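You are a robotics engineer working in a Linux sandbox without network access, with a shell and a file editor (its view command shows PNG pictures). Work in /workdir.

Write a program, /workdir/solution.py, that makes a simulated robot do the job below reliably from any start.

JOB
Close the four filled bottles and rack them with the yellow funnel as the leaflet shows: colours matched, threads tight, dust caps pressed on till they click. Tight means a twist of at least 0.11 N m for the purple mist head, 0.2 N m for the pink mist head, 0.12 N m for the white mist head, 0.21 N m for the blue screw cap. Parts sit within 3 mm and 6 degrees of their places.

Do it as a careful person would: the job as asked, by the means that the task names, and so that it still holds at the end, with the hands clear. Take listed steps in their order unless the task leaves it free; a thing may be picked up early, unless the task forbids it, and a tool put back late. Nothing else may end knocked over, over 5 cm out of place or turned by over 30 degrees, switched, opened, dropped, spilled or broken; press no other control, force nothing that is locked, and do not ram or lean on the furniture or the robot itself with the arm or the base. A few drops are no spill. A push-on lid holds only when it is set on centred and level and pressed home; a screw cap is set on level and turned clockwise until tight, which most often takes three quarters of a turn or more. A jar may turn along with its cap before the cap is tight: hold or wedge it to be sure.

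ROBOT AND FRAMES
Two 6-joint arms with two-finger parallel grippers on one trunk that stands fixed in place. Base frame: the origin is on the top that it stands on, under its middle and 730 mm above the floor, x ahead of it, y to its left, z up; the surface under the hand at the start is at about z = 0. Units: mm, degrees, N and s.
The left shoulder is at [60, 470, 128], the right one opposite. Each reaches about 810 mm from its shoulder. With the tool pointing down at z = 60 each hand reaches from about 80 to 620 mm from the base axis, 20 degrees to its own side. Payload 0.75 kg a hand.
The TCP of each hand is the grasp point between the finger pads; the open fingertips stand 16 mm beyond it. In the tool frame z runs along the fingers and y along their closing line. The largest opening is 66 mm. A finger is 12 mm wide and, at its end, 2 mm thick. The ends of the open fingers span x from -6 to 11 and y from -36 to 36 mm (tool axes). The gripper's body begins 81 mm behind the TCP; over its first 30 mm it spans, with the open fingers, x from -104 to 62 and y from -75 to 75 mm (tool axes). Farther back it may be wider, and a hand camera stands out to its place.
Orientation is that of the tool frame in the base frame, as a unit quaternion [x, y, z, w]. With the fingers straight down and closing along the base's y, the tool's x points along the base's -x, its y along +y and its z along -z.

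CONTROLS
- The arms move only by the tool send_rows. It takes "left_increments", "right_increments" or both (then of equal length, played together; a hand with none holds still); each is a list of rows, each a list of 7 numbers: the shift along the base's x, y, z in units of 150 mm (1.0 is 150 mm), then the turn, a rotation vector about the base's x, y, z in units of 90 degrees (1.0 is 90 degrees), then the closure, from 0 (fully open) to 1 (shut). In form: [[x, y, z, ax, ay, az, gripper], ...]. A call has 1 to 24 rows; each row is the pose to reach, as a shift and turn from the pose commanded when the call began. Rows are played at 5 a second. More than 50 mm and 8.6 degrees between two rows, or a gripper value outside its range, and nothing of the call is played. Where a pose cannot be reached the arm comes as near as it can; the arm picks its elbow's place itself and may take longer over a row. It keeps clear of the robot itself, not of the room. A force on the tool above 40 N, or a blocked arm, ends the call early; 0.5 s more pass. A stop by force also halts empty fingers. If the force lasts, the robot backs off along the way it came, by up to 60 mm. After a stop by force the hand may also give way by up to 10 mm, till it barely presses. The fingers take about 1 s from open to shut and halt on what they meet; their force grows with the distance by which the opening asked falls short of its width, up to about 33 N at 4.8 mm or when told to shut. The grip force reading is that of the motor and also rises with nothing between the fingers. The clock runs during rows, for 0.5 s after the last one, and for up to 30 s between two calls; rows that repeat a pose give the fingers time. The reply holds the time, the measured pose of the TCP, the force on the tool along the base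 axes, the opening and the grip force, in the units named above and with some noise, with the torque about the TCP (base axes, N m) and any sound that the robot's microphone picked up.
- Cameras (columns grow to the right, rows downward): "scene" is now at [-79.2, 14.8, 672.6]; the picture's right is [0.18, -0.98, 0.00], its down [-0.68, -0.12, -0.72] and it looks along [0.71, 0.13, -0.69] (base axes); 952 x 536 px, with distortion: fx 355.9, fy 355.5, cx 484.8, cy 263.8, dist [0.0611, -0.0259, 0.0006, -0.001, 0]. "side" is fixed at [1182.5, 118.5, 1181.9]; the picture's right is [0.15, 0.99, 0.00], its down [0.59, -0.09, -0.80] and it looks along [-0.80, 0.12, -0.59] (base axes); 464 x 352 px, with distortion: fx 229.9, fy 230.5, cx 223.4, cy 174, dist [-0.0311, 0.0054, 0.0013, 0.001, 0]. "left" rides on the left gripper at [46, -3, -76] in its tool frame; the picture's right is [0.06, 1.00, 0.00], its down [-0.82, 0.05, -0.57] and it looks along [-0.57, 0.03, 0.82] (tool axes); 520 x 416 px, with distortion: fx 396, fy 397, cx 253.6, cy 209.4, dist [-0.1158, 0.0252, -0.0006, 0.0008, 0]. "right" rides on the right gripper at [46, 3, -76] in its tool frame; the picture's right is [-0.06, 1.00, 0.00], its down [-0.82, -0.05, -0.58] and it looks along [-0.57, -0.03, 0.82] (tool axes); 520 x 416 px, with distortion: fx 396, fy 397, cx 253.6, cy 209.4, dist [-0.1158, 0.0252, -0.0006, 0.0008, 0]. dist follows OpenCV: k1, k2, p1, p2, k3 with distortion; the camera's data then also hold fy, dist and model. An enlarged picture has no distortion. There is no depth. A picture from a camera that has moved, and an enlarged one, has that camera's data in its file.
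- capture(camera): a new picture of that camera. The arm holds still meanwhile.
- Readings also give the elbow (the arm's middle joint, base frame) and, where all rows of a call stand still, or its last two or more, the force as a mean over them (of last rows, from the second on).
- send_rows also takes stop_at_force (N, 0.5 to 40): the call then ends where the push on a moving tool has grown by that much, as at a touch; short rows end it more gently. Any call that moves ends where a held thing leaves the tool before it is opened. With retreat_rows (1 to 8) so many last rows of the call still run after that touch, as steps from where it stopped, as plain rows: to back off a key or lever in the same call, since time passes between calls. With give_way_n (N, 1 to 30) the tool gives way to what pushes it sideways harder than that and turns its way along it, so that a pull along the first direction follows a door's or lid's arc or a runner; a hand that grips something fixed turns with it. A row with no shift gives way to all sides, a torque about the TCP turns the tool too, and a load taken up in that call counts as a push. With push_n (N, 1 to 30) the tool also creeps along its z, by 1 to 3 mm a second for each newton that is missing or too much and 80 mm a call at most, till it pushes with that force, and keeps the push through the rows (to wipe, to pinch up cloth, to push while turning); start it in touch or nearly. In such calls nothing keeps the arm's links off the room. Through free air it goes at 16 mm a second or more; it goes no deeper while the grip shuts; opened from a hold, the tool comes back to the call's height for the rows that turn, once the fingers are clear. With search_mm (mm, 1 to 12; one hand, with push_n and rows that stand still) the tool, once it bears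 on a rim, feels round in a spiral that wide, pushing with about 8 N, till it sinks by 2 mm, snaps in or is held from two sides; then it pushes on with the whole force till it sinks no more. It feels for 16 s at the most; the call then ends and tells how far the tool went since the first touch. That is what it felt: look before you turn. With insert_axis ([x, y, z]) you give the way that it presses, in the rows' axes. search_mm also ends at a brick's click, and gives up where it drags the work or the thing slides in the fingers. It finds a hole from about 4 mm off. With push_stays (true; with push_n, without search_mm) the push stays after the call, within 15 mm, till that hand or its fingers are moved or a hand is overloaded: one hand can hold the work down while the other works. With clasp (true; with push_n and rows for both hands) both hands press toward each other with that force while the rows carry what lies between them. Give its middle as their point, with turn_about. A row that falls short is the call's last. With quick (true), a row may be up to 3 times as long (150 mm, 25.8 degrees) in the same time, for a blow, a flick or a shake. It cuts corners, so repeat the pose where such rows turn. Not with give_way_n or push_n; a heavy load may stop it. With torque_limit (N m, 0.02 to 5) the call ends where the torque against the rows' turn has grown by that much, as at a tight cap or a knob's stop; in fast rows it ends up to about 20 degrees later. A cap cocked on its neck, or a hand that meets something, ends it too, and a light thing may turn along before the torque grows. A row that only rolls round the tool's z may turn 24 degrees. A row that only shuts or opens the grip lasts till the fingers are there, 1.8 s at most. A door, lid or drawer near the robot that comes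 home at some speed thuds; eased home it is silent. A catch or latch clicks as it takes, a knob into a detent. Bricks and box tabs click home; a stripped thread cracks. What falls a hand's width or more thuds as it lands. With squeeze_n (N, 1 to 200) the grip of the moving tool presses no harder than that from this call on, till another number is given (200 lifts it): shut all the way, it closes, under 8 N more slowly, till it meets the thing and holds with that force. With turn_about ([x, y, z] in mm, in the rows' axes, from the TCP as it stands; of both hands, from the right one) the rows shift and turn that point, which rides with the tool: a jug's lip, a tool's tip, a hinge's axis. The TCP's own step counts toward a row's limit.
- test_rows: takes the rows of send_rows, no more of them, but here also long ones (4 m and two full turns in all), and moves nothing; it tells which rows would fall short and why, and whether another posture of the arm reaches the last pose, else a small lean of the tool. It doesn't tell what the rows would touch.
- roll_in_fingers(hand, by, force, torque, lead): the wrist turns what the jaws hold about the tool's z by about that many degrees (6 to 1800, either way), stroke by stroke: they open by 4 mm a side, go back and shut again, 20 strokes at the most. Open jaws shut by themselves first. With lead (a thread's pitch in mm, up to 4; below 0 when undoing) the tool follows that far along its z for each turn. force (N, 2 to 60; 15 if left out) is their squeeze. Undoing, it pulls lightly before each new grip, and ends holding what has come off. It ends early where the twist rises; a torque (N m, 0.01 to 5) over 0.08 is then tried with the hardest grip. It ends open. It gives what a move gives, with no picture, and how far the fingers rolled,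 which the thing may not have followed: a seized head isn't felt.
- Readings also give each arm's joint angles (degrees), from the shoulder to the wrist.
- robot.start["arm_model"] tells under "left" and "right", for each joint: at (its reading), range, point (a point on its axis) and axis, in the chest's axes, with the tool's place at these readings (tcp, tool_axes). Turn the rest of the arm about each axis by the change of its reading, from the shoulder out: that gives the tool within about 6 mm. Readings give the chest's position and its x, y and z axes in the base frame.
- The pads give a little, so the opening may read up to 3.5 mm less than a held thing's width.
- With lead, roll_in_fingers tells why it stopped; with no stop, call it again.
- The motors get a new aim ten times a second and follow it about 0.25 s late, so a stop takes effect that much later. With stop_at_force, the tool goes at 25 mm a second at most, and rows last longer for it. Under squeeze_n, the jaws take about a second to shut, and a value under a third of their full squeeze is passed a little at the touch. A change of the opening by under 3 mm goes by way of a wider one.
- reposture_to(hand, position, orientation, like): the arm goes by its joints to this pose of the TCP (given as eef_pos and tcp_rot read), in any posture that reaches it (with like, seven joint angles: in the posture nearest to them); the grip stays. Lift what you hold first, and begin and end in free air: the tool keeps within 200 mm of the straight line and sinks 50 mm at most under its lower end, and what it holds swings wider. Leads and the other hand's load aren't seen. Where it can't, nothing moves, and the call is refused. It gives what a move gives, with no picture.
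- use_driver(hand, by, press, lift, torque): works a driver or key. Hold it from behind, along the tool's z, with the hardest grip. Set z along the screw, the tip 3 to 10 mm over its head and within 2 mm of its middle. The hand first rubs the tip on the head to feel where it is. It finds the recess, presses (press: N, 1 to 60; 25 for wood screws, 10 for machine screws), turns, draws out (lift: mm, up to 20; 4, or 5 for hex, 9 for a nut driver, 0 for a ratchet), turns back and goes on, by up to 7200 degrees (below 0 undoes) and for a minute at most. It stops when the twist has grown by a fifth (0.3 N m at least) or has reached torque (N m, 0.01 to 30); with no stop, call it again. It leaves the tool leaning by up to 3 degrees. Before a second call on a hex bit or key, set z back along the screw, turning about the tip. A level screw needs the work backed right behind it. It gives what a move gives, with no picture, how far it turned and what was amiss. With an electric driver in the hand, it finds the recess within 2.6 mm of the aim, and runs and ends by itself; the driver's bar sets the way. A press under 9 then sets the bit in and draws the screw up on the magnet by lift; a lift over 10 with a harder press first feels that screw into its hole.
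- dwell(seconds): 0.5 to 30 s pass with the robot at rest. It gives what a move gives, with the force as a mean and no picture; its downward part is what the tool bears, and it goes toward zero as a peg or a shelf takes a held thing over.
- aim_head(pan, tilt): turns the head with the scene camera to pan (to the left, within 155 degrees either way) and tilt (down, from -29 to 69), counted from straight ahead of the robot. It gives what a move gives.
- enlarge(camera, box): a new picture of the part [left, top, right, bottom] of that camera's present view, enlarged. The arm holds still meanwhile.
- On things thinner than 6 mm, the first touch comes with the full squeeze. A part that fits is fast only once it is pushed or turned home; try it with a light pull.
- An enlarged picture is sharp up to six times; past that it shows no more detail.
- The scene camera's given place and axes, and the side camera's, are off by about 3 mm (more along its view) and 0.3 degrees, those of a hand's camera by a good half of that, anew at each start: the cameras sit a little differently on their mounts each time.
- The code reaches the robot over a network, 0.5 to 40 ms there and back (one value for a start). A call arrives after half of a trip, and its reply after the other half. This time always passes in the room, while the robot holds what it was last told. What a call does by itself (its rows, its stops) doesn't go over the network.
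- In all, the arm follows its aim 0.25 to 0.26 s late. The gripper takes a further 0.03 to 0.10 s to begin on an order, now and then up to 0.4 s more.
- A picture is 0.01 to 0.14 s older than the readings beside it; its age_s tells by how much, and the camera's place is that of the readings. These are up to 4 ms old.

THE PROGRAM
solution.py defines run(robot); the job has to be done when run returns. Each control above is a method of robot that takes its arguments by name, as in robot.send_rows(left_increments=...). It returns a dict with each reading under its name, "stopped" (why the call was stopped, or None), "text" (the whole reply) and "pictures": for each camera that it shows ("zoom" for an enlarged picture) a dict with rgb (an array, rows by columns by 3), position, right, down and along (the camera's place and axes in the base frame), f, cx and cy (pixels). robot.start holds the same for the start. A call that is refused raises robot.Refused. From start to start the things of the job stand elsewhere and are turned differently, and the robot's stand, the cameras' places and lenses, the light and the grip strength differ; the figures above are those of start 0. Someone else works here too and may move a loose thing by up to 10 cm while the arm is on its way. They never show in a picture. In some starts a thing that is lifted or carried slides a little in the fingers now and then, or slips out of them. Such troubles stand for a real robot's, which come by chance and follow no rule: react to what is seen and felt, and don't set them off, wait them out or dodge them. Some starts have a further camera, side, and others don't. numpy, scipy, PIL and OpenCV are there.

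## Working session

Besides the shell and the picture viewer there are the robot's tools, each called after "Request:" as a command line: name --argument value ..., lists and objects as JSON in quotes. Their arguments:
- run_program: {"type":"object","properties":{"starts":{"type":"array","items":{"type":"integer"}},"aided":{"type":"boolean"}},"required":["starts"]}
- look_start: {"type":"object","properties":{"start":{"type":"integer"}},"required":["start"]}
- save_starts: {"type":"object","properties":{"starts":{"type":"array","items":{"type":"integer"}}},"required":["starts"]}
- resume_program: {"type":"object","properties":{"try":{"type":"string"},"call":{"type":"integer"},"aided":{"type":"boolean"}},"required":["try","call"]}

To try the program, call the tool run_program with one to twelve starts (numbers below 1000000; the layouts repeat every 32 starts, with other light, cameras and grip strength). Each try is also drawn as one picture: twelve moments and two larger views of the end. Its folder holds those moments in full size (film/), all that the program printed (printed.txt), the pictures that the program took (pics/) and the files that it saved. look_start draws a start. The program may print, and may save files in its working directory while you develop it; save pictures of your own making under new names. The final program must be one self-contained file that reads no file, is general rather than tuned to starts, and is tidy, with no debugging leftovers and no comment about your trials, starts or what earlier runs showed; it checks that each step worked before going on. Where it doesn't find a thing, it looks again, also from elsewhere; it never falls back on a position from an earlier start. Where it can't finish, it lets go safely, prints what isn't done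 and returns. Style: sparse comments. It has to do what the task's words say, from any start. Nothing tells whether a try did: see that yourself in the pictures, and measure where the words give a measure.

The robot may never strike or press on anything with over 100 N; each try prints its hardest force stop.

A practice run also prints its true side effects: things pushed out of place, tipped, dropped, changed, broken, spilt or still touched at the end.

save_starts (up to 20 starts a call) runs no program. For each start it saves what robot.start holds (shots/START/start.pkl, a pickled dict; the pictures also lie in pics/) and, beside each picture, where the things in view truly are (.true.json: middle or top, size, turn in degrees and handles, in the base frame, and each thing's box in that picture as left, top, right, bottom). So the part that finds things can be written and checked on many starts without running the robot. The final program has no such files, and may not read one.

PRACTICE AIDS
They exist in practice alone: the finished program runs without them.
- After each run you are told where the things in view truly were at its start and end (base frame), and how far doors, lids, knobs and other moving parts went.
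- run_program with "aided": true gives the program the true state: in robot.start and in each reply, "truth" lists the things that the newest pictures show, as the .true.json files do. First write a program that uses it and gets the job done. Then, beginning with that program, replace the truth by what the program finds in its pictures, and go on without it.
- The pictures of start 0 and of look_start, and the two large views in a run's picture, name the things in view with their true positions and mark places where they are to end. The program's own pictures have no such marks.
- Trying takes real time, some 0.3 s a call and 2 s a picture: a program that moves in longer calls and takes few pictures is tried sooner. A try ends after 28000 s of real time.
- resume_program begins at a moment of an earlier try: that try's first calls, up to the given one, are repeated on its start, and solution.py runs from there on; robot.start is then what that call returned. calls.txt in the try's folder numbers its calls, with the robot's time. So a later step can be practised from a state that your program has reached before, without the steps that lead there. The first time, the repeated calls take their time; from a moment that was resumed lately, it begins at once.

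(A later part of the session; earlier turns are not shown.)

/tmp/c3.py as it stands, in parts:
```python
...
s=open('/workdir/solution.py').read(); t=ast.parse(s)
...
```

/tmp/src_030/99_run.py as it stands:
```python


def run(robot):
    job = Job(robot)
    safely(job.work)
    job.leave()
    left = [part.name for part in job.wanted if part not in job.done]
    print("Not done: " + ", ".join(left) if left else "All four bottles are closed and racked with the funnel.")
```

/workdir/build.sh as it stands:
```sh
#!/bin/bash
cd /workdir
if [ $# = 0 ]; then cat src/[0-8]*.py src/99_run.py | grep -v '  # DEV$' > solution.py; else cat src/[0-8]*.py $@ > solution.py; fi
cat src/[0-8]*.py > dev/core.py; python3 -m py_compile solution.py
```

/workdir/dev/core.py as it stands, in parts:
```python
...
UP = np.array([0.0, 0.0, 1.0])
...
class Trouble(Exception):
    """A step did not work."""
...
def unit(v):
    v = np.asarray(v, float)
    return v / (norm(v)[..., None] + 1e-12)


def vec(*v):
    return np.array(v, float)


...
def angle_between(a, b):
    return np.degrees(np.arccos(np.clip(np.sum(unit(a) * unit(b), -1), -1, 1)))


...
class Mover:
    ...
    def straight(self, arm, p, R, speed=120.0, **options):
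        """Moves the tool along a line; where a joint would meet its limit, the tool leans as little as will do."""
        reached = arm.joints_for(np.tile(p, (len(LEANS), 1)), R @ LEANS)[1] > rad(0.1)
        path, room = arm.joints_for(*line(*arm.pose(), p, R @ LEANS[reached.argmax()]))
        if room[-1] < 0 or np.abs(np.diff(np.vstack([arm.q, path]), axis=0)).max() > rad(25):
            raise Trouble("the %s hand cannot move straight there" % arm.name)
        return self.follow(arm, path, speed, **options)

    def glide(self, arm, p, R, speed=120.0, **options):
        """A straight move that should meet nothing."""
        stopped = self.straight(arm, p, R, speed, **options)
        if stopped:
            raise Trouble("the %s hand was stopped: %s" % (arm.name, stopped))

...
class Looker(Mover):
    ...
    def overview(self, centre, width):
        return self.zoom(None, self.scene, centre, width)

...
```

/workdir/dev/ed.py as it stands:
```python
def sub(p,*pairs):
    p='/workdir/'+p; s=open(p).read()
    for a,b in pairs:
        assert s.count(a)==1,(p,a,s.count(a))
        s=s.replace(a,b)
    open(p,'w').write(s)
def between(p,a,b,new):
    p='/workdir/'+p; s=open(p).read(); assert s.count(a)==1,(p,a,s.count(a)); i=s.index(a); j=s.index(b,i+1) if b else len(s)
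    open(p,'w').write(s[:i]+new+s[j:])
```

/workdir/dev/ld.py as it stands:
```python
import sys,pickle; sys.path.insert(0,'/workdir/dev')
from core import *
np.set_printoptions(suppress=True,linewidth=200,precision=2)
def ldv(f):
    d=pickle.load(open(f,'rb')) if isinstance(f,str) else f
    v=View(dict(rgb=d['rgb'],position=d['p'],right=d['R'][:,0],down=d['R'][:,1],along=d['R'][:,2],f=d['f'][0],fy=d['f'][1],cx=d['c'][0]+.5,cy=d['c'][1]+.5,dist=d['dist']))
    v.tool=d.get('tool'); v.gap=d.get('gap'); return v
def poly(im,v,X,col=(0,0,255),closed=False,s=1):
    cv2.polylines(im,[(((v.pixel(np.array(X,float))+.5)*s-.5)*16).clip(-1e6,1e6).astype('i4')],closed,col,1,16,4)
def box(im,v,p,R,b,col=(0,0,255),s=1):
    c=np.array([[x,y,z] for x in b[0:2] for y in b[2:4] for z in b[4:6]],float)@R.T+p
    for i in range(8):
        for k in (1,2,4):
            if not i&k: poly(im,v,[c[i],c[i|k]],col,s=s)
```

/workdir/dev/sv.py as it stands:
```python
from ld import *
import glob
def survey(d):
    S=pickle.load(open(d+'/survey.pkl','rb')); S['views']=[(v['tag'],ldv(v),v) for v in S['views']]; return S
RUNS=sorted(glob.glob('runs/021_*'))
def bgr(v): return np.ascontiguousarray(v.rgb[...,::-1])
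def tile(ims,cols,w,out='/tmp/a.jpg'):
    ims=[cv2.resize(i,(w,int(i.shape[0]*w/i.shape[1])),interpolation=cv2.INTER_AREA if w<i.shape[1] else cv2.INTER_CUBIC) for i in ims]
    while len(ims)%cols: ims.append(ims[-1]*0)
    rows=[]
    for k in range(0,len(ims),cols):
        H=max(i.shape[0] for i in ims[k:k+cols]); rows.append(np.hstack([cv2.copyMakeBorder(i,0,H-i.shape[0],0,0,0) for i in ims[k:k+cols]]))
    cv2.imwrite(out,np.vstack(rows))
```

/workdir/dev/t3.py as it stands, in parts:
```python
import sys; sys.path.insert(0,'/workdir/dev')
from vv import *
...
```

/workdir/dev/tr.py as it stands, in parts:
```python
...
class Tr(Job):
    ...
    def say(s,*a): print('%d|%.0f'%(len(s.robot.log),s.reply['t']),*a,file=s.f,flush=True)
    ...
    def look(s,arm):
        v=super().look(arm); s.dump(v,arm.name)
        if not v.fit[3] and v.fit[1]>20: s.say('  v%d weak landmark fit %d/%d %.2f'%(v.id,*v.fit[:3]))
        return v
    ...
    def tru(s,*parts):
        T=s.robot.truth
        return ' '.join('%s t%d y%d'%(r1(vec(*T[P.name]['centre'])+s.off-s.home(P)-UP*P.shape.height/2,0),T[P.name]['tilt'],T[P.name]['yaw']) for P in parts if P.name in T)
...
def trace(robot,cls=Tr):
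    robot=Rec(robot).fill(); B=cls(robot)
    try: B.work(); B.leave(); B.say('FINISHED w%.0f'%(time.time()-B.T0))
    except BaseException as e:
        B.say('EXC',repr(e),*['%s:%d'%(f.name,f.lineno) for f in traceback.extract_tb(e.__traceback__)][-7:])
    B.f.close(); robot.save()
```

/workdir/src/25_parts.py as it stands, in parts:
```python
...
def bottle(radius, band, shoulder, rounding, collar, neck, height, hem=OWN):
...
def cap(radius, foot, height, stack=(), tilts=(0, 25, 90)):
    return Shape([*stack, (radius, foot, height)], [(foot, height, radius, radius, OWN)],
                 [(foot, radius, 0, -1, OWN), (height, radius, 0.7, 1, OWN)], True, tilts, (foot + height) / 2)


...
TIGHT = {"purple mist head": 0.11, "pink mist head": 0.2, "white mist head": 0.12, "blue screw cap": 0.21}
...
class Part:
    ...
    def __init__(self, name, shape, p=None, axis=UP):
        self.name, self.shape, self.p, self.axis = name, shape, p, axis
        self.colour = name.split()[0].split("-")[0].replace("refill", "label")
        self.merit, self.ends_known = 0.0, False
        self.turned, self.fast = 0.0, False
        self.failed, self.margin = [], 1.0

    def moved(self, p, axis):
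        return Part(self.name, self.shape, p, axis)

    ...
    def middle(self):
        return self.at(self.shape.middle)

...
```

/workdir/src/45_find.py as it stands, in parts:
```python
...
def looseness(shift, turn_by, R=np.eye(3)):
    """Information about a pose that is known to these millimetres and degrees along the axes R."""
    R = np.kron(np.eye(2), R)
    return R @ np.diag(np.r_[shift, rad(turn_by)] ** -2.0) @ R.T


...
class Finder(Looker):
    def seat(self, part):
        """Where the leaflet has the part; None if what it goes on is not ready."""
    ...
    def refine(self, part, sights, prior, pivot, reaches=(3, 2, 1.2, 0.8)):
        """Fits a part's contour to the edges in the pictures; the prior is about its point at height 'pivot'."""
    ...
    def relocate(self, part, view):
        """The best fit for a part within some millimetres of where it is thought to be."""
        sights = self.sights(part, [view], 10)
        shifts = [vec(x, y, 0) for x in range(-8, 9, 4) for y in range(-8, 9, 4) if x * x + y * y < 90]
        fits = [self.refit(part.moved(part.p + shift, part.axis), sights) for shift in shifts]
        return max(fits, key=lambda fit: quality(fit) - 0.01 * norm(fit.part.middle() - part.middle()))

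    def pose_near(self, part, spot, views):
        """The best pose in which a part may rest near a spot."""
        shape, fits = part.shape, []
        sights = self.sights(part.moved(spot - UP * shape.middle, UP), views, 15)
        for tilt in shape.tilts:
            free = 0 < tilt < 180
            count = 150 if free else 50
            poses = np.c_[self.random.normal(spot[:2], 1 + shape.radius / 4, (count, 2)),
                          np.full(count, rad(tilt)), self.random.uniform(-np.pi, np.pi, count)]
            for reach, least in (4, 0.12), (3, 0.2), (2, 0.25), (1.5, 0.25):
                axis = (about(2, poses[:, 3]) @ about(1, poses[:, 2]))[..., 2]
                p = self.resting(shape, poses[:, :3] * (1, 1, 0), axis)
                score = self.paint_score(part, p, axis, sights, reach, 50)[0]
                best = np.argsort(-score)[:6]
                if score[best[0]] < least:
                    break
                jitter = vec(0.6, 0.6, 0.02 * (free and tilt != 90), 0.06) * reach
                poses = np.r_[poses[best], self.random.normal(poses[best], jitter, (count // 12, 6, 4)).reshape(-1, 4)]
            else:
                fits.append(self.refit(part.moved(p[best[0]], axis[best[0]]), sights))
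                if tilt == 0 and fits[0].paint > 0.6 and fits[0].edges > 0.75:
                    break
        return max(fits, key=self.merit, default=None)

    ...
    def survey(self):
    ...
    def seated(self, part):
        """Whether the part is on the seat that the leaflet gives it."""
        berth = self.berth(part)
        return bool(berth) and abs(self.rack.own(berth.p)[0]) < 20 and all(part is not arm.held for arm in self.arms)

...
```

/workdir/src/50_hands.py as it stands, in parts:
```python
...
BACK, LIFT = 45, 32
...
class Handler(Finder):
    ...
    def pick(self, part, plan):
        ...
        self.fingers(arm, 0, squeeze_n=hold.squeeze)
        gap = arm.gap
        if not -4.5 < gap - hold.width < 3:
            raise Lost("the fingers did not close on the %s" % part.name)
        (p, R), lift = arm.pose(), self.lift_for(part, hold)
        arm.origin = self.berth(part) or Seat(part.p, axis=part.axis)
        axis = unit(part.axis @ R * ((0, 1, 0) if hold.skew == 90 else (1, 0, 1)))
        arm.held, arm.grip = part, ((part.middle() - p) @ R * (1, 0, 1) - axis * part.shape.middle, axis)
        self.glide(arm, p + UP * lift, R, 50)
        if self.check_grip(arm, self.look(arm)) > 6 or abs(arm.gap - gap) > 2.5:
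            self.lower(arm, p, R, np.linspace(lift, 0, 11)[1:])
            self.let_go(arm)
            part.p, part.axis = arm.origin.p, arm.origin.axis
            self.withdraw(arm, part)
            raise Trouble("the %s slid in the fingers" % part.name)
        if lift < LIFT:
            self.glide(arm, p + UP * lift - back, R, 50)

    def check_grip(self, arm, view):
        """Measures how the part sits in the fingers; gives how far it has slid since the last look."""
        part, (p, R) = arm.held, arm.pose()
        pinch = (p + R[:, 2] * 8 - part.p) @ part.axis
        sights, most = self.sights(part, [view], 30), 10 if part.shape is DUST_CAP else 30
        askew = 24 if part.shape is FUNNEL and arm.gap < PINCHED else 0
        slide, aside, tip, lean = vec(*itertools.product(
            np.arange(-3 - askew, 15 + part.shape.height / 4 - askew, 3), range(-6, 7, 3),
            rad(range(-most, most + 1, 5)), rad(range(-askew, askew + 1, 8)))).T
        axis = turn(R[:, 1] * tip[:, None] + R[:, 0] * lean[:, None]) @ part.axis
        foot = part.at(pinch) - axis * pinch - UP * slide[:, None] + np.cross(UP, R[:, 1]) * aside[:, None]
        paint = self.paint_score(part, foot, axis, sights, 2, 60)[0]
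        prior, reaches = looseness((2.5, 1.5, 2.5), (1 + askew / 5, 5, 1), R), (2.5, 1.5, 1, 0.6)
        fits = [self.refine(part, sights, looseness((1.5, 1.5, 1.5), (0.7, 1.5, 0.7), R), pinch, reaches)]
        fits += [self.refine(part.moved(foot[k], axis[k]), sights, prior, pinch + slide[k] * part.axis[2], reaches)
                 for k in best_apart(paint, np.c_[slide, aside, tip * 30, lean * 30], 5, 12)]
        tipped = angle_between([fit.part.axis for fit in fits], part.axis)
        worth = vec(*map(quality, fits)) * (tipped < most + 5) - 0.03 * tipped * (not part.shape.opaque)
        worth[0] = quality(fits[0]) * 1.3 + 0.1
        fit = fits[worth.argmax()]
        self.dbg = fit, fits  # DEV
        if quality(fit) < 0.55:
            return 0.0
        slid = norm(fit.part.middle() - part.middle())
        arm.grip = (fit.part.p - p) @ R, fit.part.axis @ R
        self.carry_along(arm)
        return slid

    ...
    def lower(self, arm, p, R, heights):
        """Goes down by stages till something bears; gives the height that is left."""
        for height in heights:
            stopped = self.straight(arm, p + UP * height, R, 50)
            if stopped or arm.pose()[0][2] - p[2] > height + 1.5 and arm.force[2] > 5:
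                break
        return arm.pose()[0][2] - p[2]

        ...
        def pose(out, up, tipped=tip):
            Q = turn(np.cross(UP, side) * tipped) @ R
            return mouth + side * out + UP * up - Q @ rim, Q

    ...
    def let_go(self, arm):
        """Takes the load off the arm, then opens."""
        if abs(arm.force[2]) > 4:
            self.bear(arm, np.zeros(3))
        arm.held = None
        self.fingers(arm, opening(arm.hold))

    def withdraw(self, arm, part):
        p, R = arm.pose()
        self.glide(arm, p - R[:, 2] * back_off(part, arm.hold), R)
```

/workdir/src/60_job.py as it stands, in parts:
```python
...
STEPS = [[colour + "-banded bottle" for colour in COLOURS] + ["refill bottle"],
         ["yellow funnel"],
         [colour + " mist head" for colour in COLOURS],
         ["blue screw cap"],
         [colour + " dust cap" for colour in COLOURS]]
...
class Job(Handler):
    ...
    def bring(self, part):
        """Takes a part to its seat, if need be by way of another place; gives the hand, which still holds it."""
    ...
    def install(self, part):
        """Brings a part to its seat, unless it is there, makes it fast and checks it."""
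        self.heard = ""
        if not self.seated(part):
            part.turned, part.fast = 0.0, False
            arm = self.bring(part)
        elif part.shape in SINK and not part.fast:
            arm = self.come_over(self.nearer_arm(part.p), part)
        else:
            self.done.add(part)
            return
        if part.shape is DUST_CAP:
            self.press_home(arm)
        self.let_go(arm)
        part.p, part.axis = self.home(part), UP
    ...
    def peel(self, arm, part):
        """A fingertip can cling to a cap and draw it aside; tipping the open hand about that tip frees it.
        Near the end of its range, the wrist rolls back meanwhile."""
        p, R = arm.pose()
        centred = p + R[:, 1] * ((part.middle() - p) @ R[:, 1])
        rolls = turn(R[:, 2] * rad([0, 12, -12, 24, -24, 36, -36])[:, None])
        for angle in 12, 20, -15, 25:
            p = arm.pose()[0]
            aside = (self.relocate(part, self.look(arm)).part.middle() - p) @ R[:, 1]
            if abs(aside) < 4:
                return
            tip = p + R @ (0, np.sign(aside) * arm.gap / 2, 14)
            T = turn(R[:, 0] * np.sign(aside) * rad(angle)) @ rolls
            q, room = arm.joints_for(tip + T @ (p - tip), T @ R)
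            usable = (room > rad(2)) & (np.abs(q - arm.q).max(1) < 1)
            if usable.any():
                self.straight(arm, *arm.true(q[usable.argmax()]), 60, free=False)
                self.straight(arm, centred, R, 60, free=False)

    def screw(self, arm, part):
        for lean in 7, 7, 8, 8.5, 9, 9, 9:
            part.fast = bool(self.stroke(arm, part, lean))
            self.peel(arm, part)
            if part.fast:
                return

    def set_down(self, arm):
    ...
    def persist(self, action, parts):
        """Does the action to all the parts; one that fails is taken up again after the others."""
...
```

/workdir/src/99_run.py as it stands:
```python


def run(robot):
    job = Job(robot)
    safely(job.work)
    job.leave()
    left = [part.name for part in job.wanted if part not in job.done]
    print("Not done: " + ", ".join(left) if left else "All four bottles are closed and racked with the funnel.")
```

View /tmp/a.jpg

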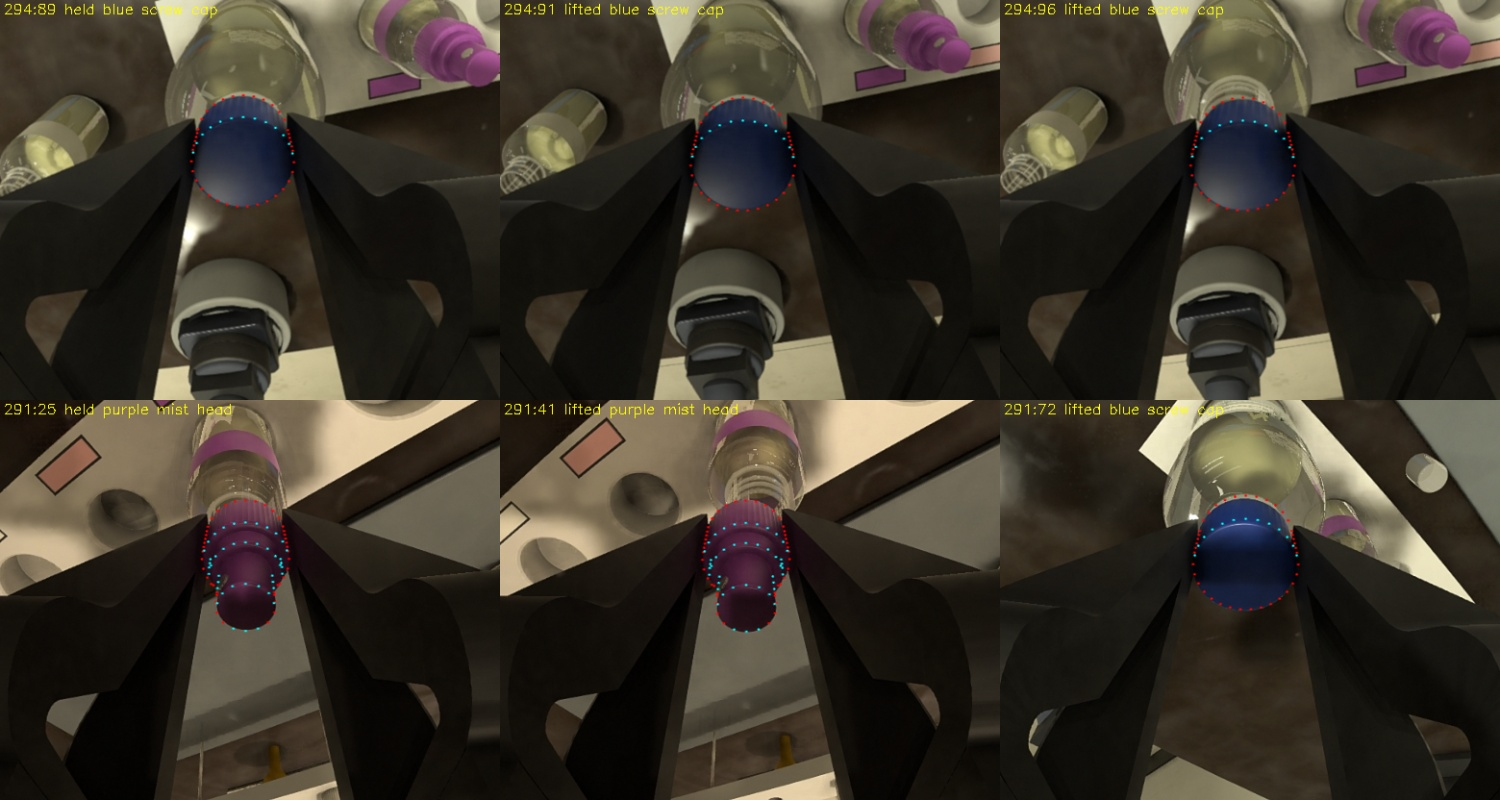

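```bash
cd /workdir && cat > /tmp/ed1.py <<'E'
import sys; sys.path.insert(0,'/workdir/dev')
from ed import *
sub('src/25_parts.py',("self.turned, self.fast = 0.0, False","self.turned, self.fast, self.crossed = 0.0, False, False"))
sub('src/45_find.py',('''    def pose_near(self''','''    def raised(self, part, views):
        """How far above its final place a cap on its neck, or a bottle in its hole, is seen."""
        home, host = self.home(part), self.seat(part).host
        if host:
            starts = [(home + shift, UP) for shift in itertools.product((-2, 2), (-2, 2), (0, 4.5))]
            prior, pivot = looseness((4, 4, 4), (1, 1, 1)), part.shape.middle
        else:
            starts = [(home + UP * z, unit(vec(x, y, 25))) for x in (-1, 0, 1) for y in (-1, 0, 1) for z in (0, 7, 14)]
            prior, pivot = looseness((0.7, 0.7, 1), (2, 2, 1)), 15
        sights = [(view, [thing for thing in things if thing is not host])
                  for view, things in self.sights(part, views, 10)]
        fits = [self.refine(part.moved(*start), sights, prior, pivot, (2.5, 1.5, 1, 0.7)) for start in starts]
        return max(fits, key=quality).part.p[2] - home[2]

    def pose_near(self'''))
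between('src/50_hands.py','''        self.glide(arm, p + UP * lift, R, 50)
''','''    def check_grip''','''        stuck = arm.origin.host and not self.work_loose(arm, arm.origin.host)
        if not stuck:
            self.glide(arm, p + UP * lift, R, 50)
        if stuck or self.check_grip(arm, self.look(arm)) > 6 or abs(arm.gap - gap) > 2.5:
            self.lower(arm, p, R, np.linspace(arm.pose()[0][2] - p[2], 0, 11)[1:])
            self.let_go(arm)
            part.p, part.axis = arm.origin.p, arm.origin.axis
            self.withdraw(arm, part)
            raise Trouble("the %s %s" % (part.name, "sticks on its neck" if stuck else "slid in the fingers"))
        if lift < LIFT:
            self.glide(arm, p + UP * lift - back, R, 50)

    def work_loose(self, arm, bottle):
        """Lifts a cap just off its neck and rocks it till the bottle stays behind; tells whether it does."""
        p, R = arm.pose()
        for aside in 0, 12, -12, 15, -15:
            for out in sorted({aside, 0}, key=abs, reverse=True):
                self.straight(arm, p + UP * 14 + R[:, 1] * out, R, 60, free=False)
            if self.raised(bottle, [self.look(arm), self.overview(bottle.middle(), 300)]) < 3.5:
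                return True
        return False

''')
sub('src/50_hands.py',("for out in sorted({aside, 0}, key=abs, reverse=True):","for out in aside, 0:"))
sub('src/60_job.py',('''        if not self.seated(part):
            part.turned, part.fast = 0.0, False
            arm = self.bring(part)
''','''        if part.crossed or not self.seated(part):
            part.fast = part.crossed = False
            arm = self.bring(part)
            part.turned = 0.0
'''),
('''        Near the end of its range, the wrist rolls back meanwhile."""''','''        Near the end of its range, the wrist rolls back meanwhile. Gives the last view."""'''),
('''            p = arm.pose()[0]
            aside = (self.relocate(part, self.look(arm)).part.middle() - p) @ R[:, 1]
            if abs(aside) < 4:
                return
''','''            p, view = arm.pose()[0], self.look(arm)
            aside = (self.relocate(part, view).part.middle() - p) @ R[:, 1]
            if abs(aside) < 4:
                break
'''),
('''                self.straight(arm, centred, R, 60, free=False)
''','''                self.straight(arm, centred, R, 60, free=False)
        return view
'''),
('''        for lean in 7, 7, 8, 8.5, 9, 9, 9:
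            part.fast = bool(self.stroke(arm, part, lean))
            self.peel(arm, part)
            if part.fast:
                return
''','''        """Tightens a cap. One that the thread has not drawn down is only jammed on its neck."""
        for lean in 7, 7, 8, 8.5, 9, 9, 9:
            tight = self.stroke(arm, part, lean)
            view = self.peel(arm, part)
            if tight:
                break
        part.crossed = self.raised(part, [view]) > 2.8
        part.fast = bool(tight) and not part.crossed
        if part.crossed:
            part.p = self.seat(part).p
'''))
E
./py /tmp/ed1.py && cat > dev/xf.py <<'E'
class X(Tr):
    LIMIT=3000; faked=()
    def stroke(s,arm,P,lean):
        if P.colour in('purple','blue') and P.name not in s.faked: s.say('  SKIP stroke',s.tru(s.seat(P).host,P)); return True
        return super().stroke(arm,P,lean)
    def raised(s,P,views):
        z=super().raised(P,views); s.say('  RAISED',P.name,'%.1f'%z,'v%d'%s.nv,s.tru(P))
        if P.name in TIGHT and P.name not in s.faked:
            s.faked+=(P.name,)
            if P.colour=='pink': return 5.
        return z
    def work(s):
        s.survey()
        for step in STEPS[0],STEPS[2],STEPS[3]:
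            if step is STEPS[3] and angle_between(s.parts[step[0]].axis,UP)>50: s.persist(s.stand_up,[s.parts[step[0]]])
            s.persist(s.install,[s.parts[n] for n in step])
def run(robot): trace(robot,X)
E
./build.sh && ./py /tmp/c3.py; ./build.sh dev/rec.py dev/tr.py dev/xf.py; grep -A32 "PICK refill" runs/034_start294/out.txt | head -24 | cut -c1-150
```

```text
224|312 PICK refill bottle [494 -3 0] [0.0 0.0 1.0] right tilt -30 low 66.0 skew 0 cost 25 w698
227|319   fit v55 0.12*0.74 moved [0.0 -0.6 0.2] e[-1 0 1] t0/0
232|328   shut gap 52.6 F[-5 -7 -0]
234|330   grip v56 0.10*0.80 gap 52.6 dmid [-0.1 0.0 -1.6] daxis 0.7 e[-1 -0 2] t1/0
238|335   grip v58 0.11*0.88 gap 52.6 dmid [-0.7 0.6 0.4] daxis 1.0 e[1 0 2] t2/0
243|343   lower from [0.2 0.2 27.6] to [2.5 -1.3 19.7] F [1 3 6]
245|344   grip v59 0.11*0.81 gap 52.5 dmid [0.1 -0.3 -0.9] daxis 1.2 e[1 -0 3] t1/5
248|350   lower from [-0.2 -0.5 26.8] to [2.7 -2.0 20.1] F [1 2 7]
250|351   grip v60 0.12*0.61 gap 52.5 dmid [0.4 -0.2 -0.3] daxis 1.2 e[0 -0 3] t1/5
256|360   lower from [0.0 -0.4 27.4] to [5.8 -3.2 20.4] F [2 1 9]
258|362   grip v61 0.12*0.62 gap 52.4 dmid [0.7 0.0 0.3] daxis 0.3 e[-1 0 2] t0/9
265|371   lower from [0.0 0.3 26.7] to [3.3 -2.2 19.2] F [1 -6 0]
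267|373   grip v62 0.12*0.53 gap 52.3 dmid [-0.1 -0.1 -0.4] daxis 0.3 e[-0 0 2] t1/13
273|381   lower from [0.1 0.0 28.2] to [2.9 -2.5 20.8] F [-2 -7 7]
275|383   grip v63 0.13*0.42 gap 51.6 dmid [0.0 0.0 0.0] daxis 0.0 e[-1 1 1] t0/16
282|393   lower from [0.8 -0.8 28.2] to [3.3 -2.6 21.6] F [2 5 4]
284|394   grip v64 0.13*0.47 gap 51.6 dmid [0.0 0.0 0.0] daxis 0.0 e[-0 -0 1] t1/17
288|400   lower from [0.1 -0.1 27.5] to [2.1 -2.3 18.5] F [0 -2 6]
290|402   grip v65 0.12*0.40 gap 51.6 dmid [0.0 0.0 0.0] daxis 0.0 e[-0 0 1] t0/20
294|408   lower from [-0.2 0.1 27.6] to [1.8 -2.3 20.6] F [0 7 9]
296|410   grip v66 0.12*0.54 gap 51.5 dmid [-0.4 -0.6 -0.1] daxis 0.0 e[-1 -0 0] t0/21
299|415   lower from [-0.2 -0.4 27.4] to [0.5 -0.1 21.4] F [-0 2 7]
301|417   grip v67 0.12*0.52 gap 51.6 dmid [-0.1 -0.2 0.0] daxis 0.2 e[-0 -0 1] t0/22
301|417 RECOVER the refill bottle does not go onto its seat
```

```bash
cd /workdir && ./py dev/vv.py 3 034:294:56,58,59,61,63,67; grep -A14 "RECOVER the refill bottle does" runs/034_start294/out.txt | cut -c1-150; echo; for f in runs/0{26,27,28,29,30,34}_*/out.txt; do awk -v f=$f '/PICK/{p=($3=="refill"); if(p){t=$0; sub(/.*\] /,"",t); printf "\n%s %s:", substr(f,6,12), substr(t,1,22)}} p&&/grip v/{printf " %s",$NF} p&&/lower/{printf " L"} /DONE/{p=0}' $f; done | sed 's/_start/:/; s/ low//' | awk '{printf "%s || ", $0}' | cut -c1-5000
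```

```text
301|417 RECOVER the refill bottle does not go onto its seat
306|422   grip v69 0.08*0.58 gap 51.6 dmid [0.0 0.8 -0.8] daxis 0.1 e[0 -0 2] t0/22
308|426   lower from [-0.2 0.7 4.3] to [-0.3 1.6 4.4] F [0 3 6]
310|428   grip v70 0.10*0.57 gap 51.6 dmid [0.5 -0.2 -0.4] daxis 0.3 e[-0 1 1] t0/22
313|433   lower from [0.0 0.4 4.4] to [0.2 0.4 4.3] F [-1 -3 1]
315|434   grip v71 0.10*0.42 gap 51.6 dmid [0.0 0.0 0.0] daxis 0.0 e[-1 -0 2] t1/22
317|438   lower from [0.4 0.1 4.2] to [3.5 -0.8 3.7] F [0 -3 4]
319|439   grip v72 0.07*0.66 gap 51.6 dmid [1.1 0.2 1.3] daxis 0.2 e[-1 0 -1] t1/25
324|446   lower from [0.2 0.5 4.3] to [0.8 0.2 1.8] F [-1 2 3]
326|449 PICK refill bottle [323 -67 10] [0.0 0.0 1.0] right tilt 0 low 66.0 skew 0 cost 12 w949
329|457   glance v73 refill bottle moved [-28.5 8.1 -1.8] e[1 0 -0] t0/0
330|457   fit v74 0.20*0.61 moved [-1.1 1.3 0.0] e[-1 1 -0] t0/0
330|457 RECOVER the refill bottle has shifted
331|465 PICK refill bottle [294 -58 8] [0.0 0.0 1.0] right tilt 0 low 66.0 skew 0 cost 12 w976
334|473   fit v76 0.14*0.61 moved [0.3 -0.8 0.0] e[-0 1 -0] t0/0

 || 026:131 left tilt 0 66.0 s: t1/0 t1/1 L || 026:134 left tilt -30 66.0: t0/0 t1/0 L t1/3 L t2/7 L t1/5 L t1/12 L t21/16 L t1/1 L t1/3 L t1/6 t2/5 L || 026:134 left tilt -30 66.0: t1/1 t0/1 L || 026:150 right tilt 0 66.0 : t0/1 t1/1 L || 027:111 right tilt -10 66.: t1/1 t0/0 L L || 027:129 right tilt -10 66.: t1/0 t0/1 L L || 027:135 right tilt 0 66.0 : t0/1 t0/0 L L || 027:136 left tilt 0 66.0 s: t1/1 t0/0 L L || 027:137 left tilt -10 66.0: t0/0 t0/0 L L || 027:138 left tilt 0 66.0 s: t0/0 t1/0 L L || 027:151 left tilt -10 66.0: t1/1 t0/1 L L || 027:155 left tilt 0 66.0 s: t1/1 t1/2 L L || 027:76/ left tilt -10 66.0: t0/1 t1/0 L L || 027:95/ right tilt -10 66.: t1/0 t0/1 L L || 028:161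 left tilt -60 66.0: t1/0 t0/1 L L || 028:164 left tilt -10 66.0: t1/1 t0/1 L L || 028:165 right tilt 0 66.0 : t1/1 t1/1 L L || 028:166 left tilt -30 66.0: t1/1 t0/1 L L || 028:171 right tilt -70 127: || 028:171 right tilt 0 66.0 : t0/0 t1/1 L L || 028:174 right tilt 0 66.0 : t0/0 t0/0 L L || 028:178 right tilt -20 66.: t0/0 t0/1 L L || 028:179 right tilt 0 66.0 : t0/0 t0/1 L L || 028:182 left tilt -20 66.0: t0/0 t1/0 L t0/0 L t1/1 L t1/1 L L || 028:186 right tilt -10 66.: t0/0 t5/0 L L || 029:194 right tilt 10 66.0: t1/0 t0/1 L L || 029:195 left tilt 0 66.0 s: t1/1 t0/1 L t0/2 L t1/2 L t0/3 L t0/3 L t1/3 L t1/4 L t0/5 L t1/6 L t0/7 t1/7 L t1/6 L || 029:195 left tilt 0 66.0 s: t1/1 t1/0 L L || 029:207 left tilt -10 66.0: t0/1 t0/0 L L || 030:165 right tilt 0 66.0 : t1/0 t0/1 L L || 030:182 right tilt 0 66.0 : t1/1 t0/1 L L || 030:231 right tilt 0 66.0 : t0/1 t1/1 L t0/0 L L || 030:232 left tilt 0 66.0 s: t1/0 t9/1 L t2/7 L t1/6 L t0/6 L L || 030:233 left tilt -10 66.0: t1/1 t0/1 L L || 030:234 left tilt 0 66.0 s: t1/1 t1/0 L L || 030:236 left tilt -10 66.0: t1/1 t0/1 L L || 030:247 left tilt -10 66.0: t0/1 t0/1 L L || 030:251 left tilt 0 66.0 s: t1/1 t1/1 L L || 030:255 right tilt -10 66.: t0/1 t0/0 L L || 034:288 left tilt -60 66.0: t1/0 t1/1 L L || 034:291 right tilt -20 66.: t2/1 t0/1 L t0/1 L L || 034:294 right tilt -30 66.: t1/0 t2/0 L t1/5 L t1/5 L t0/9 L t1/13 L t0/16 L t1/17 L t0/20 L t0/21 L t0/22 t0/22 L t0/22 L t1/22 L t1/25 L || 034:294 right tilt 0 66.0 : || 034:294 right tilt 0 66.0 : t0/0 t0/1 L L || 
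```

View /tmp/a.jpg

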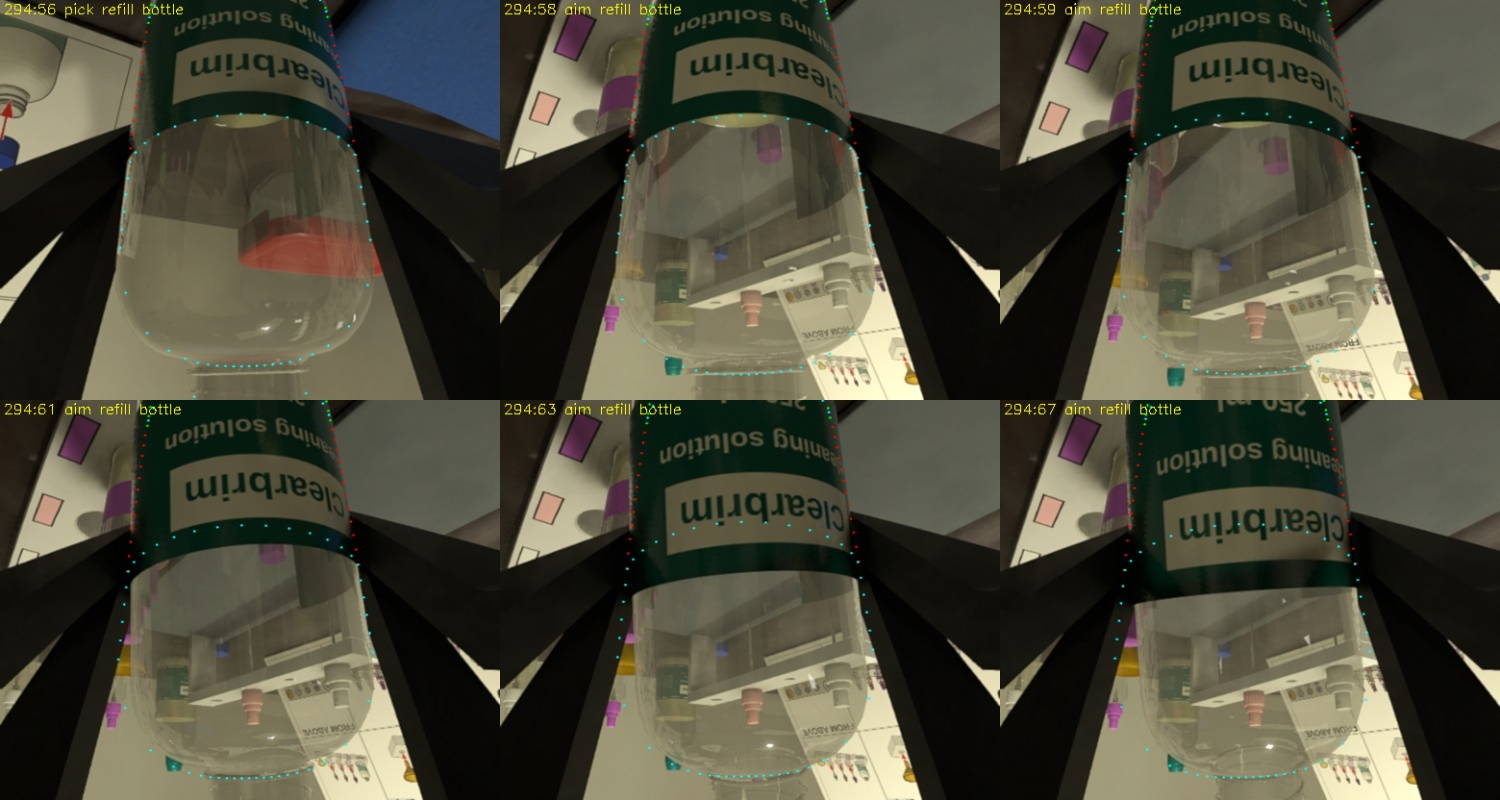

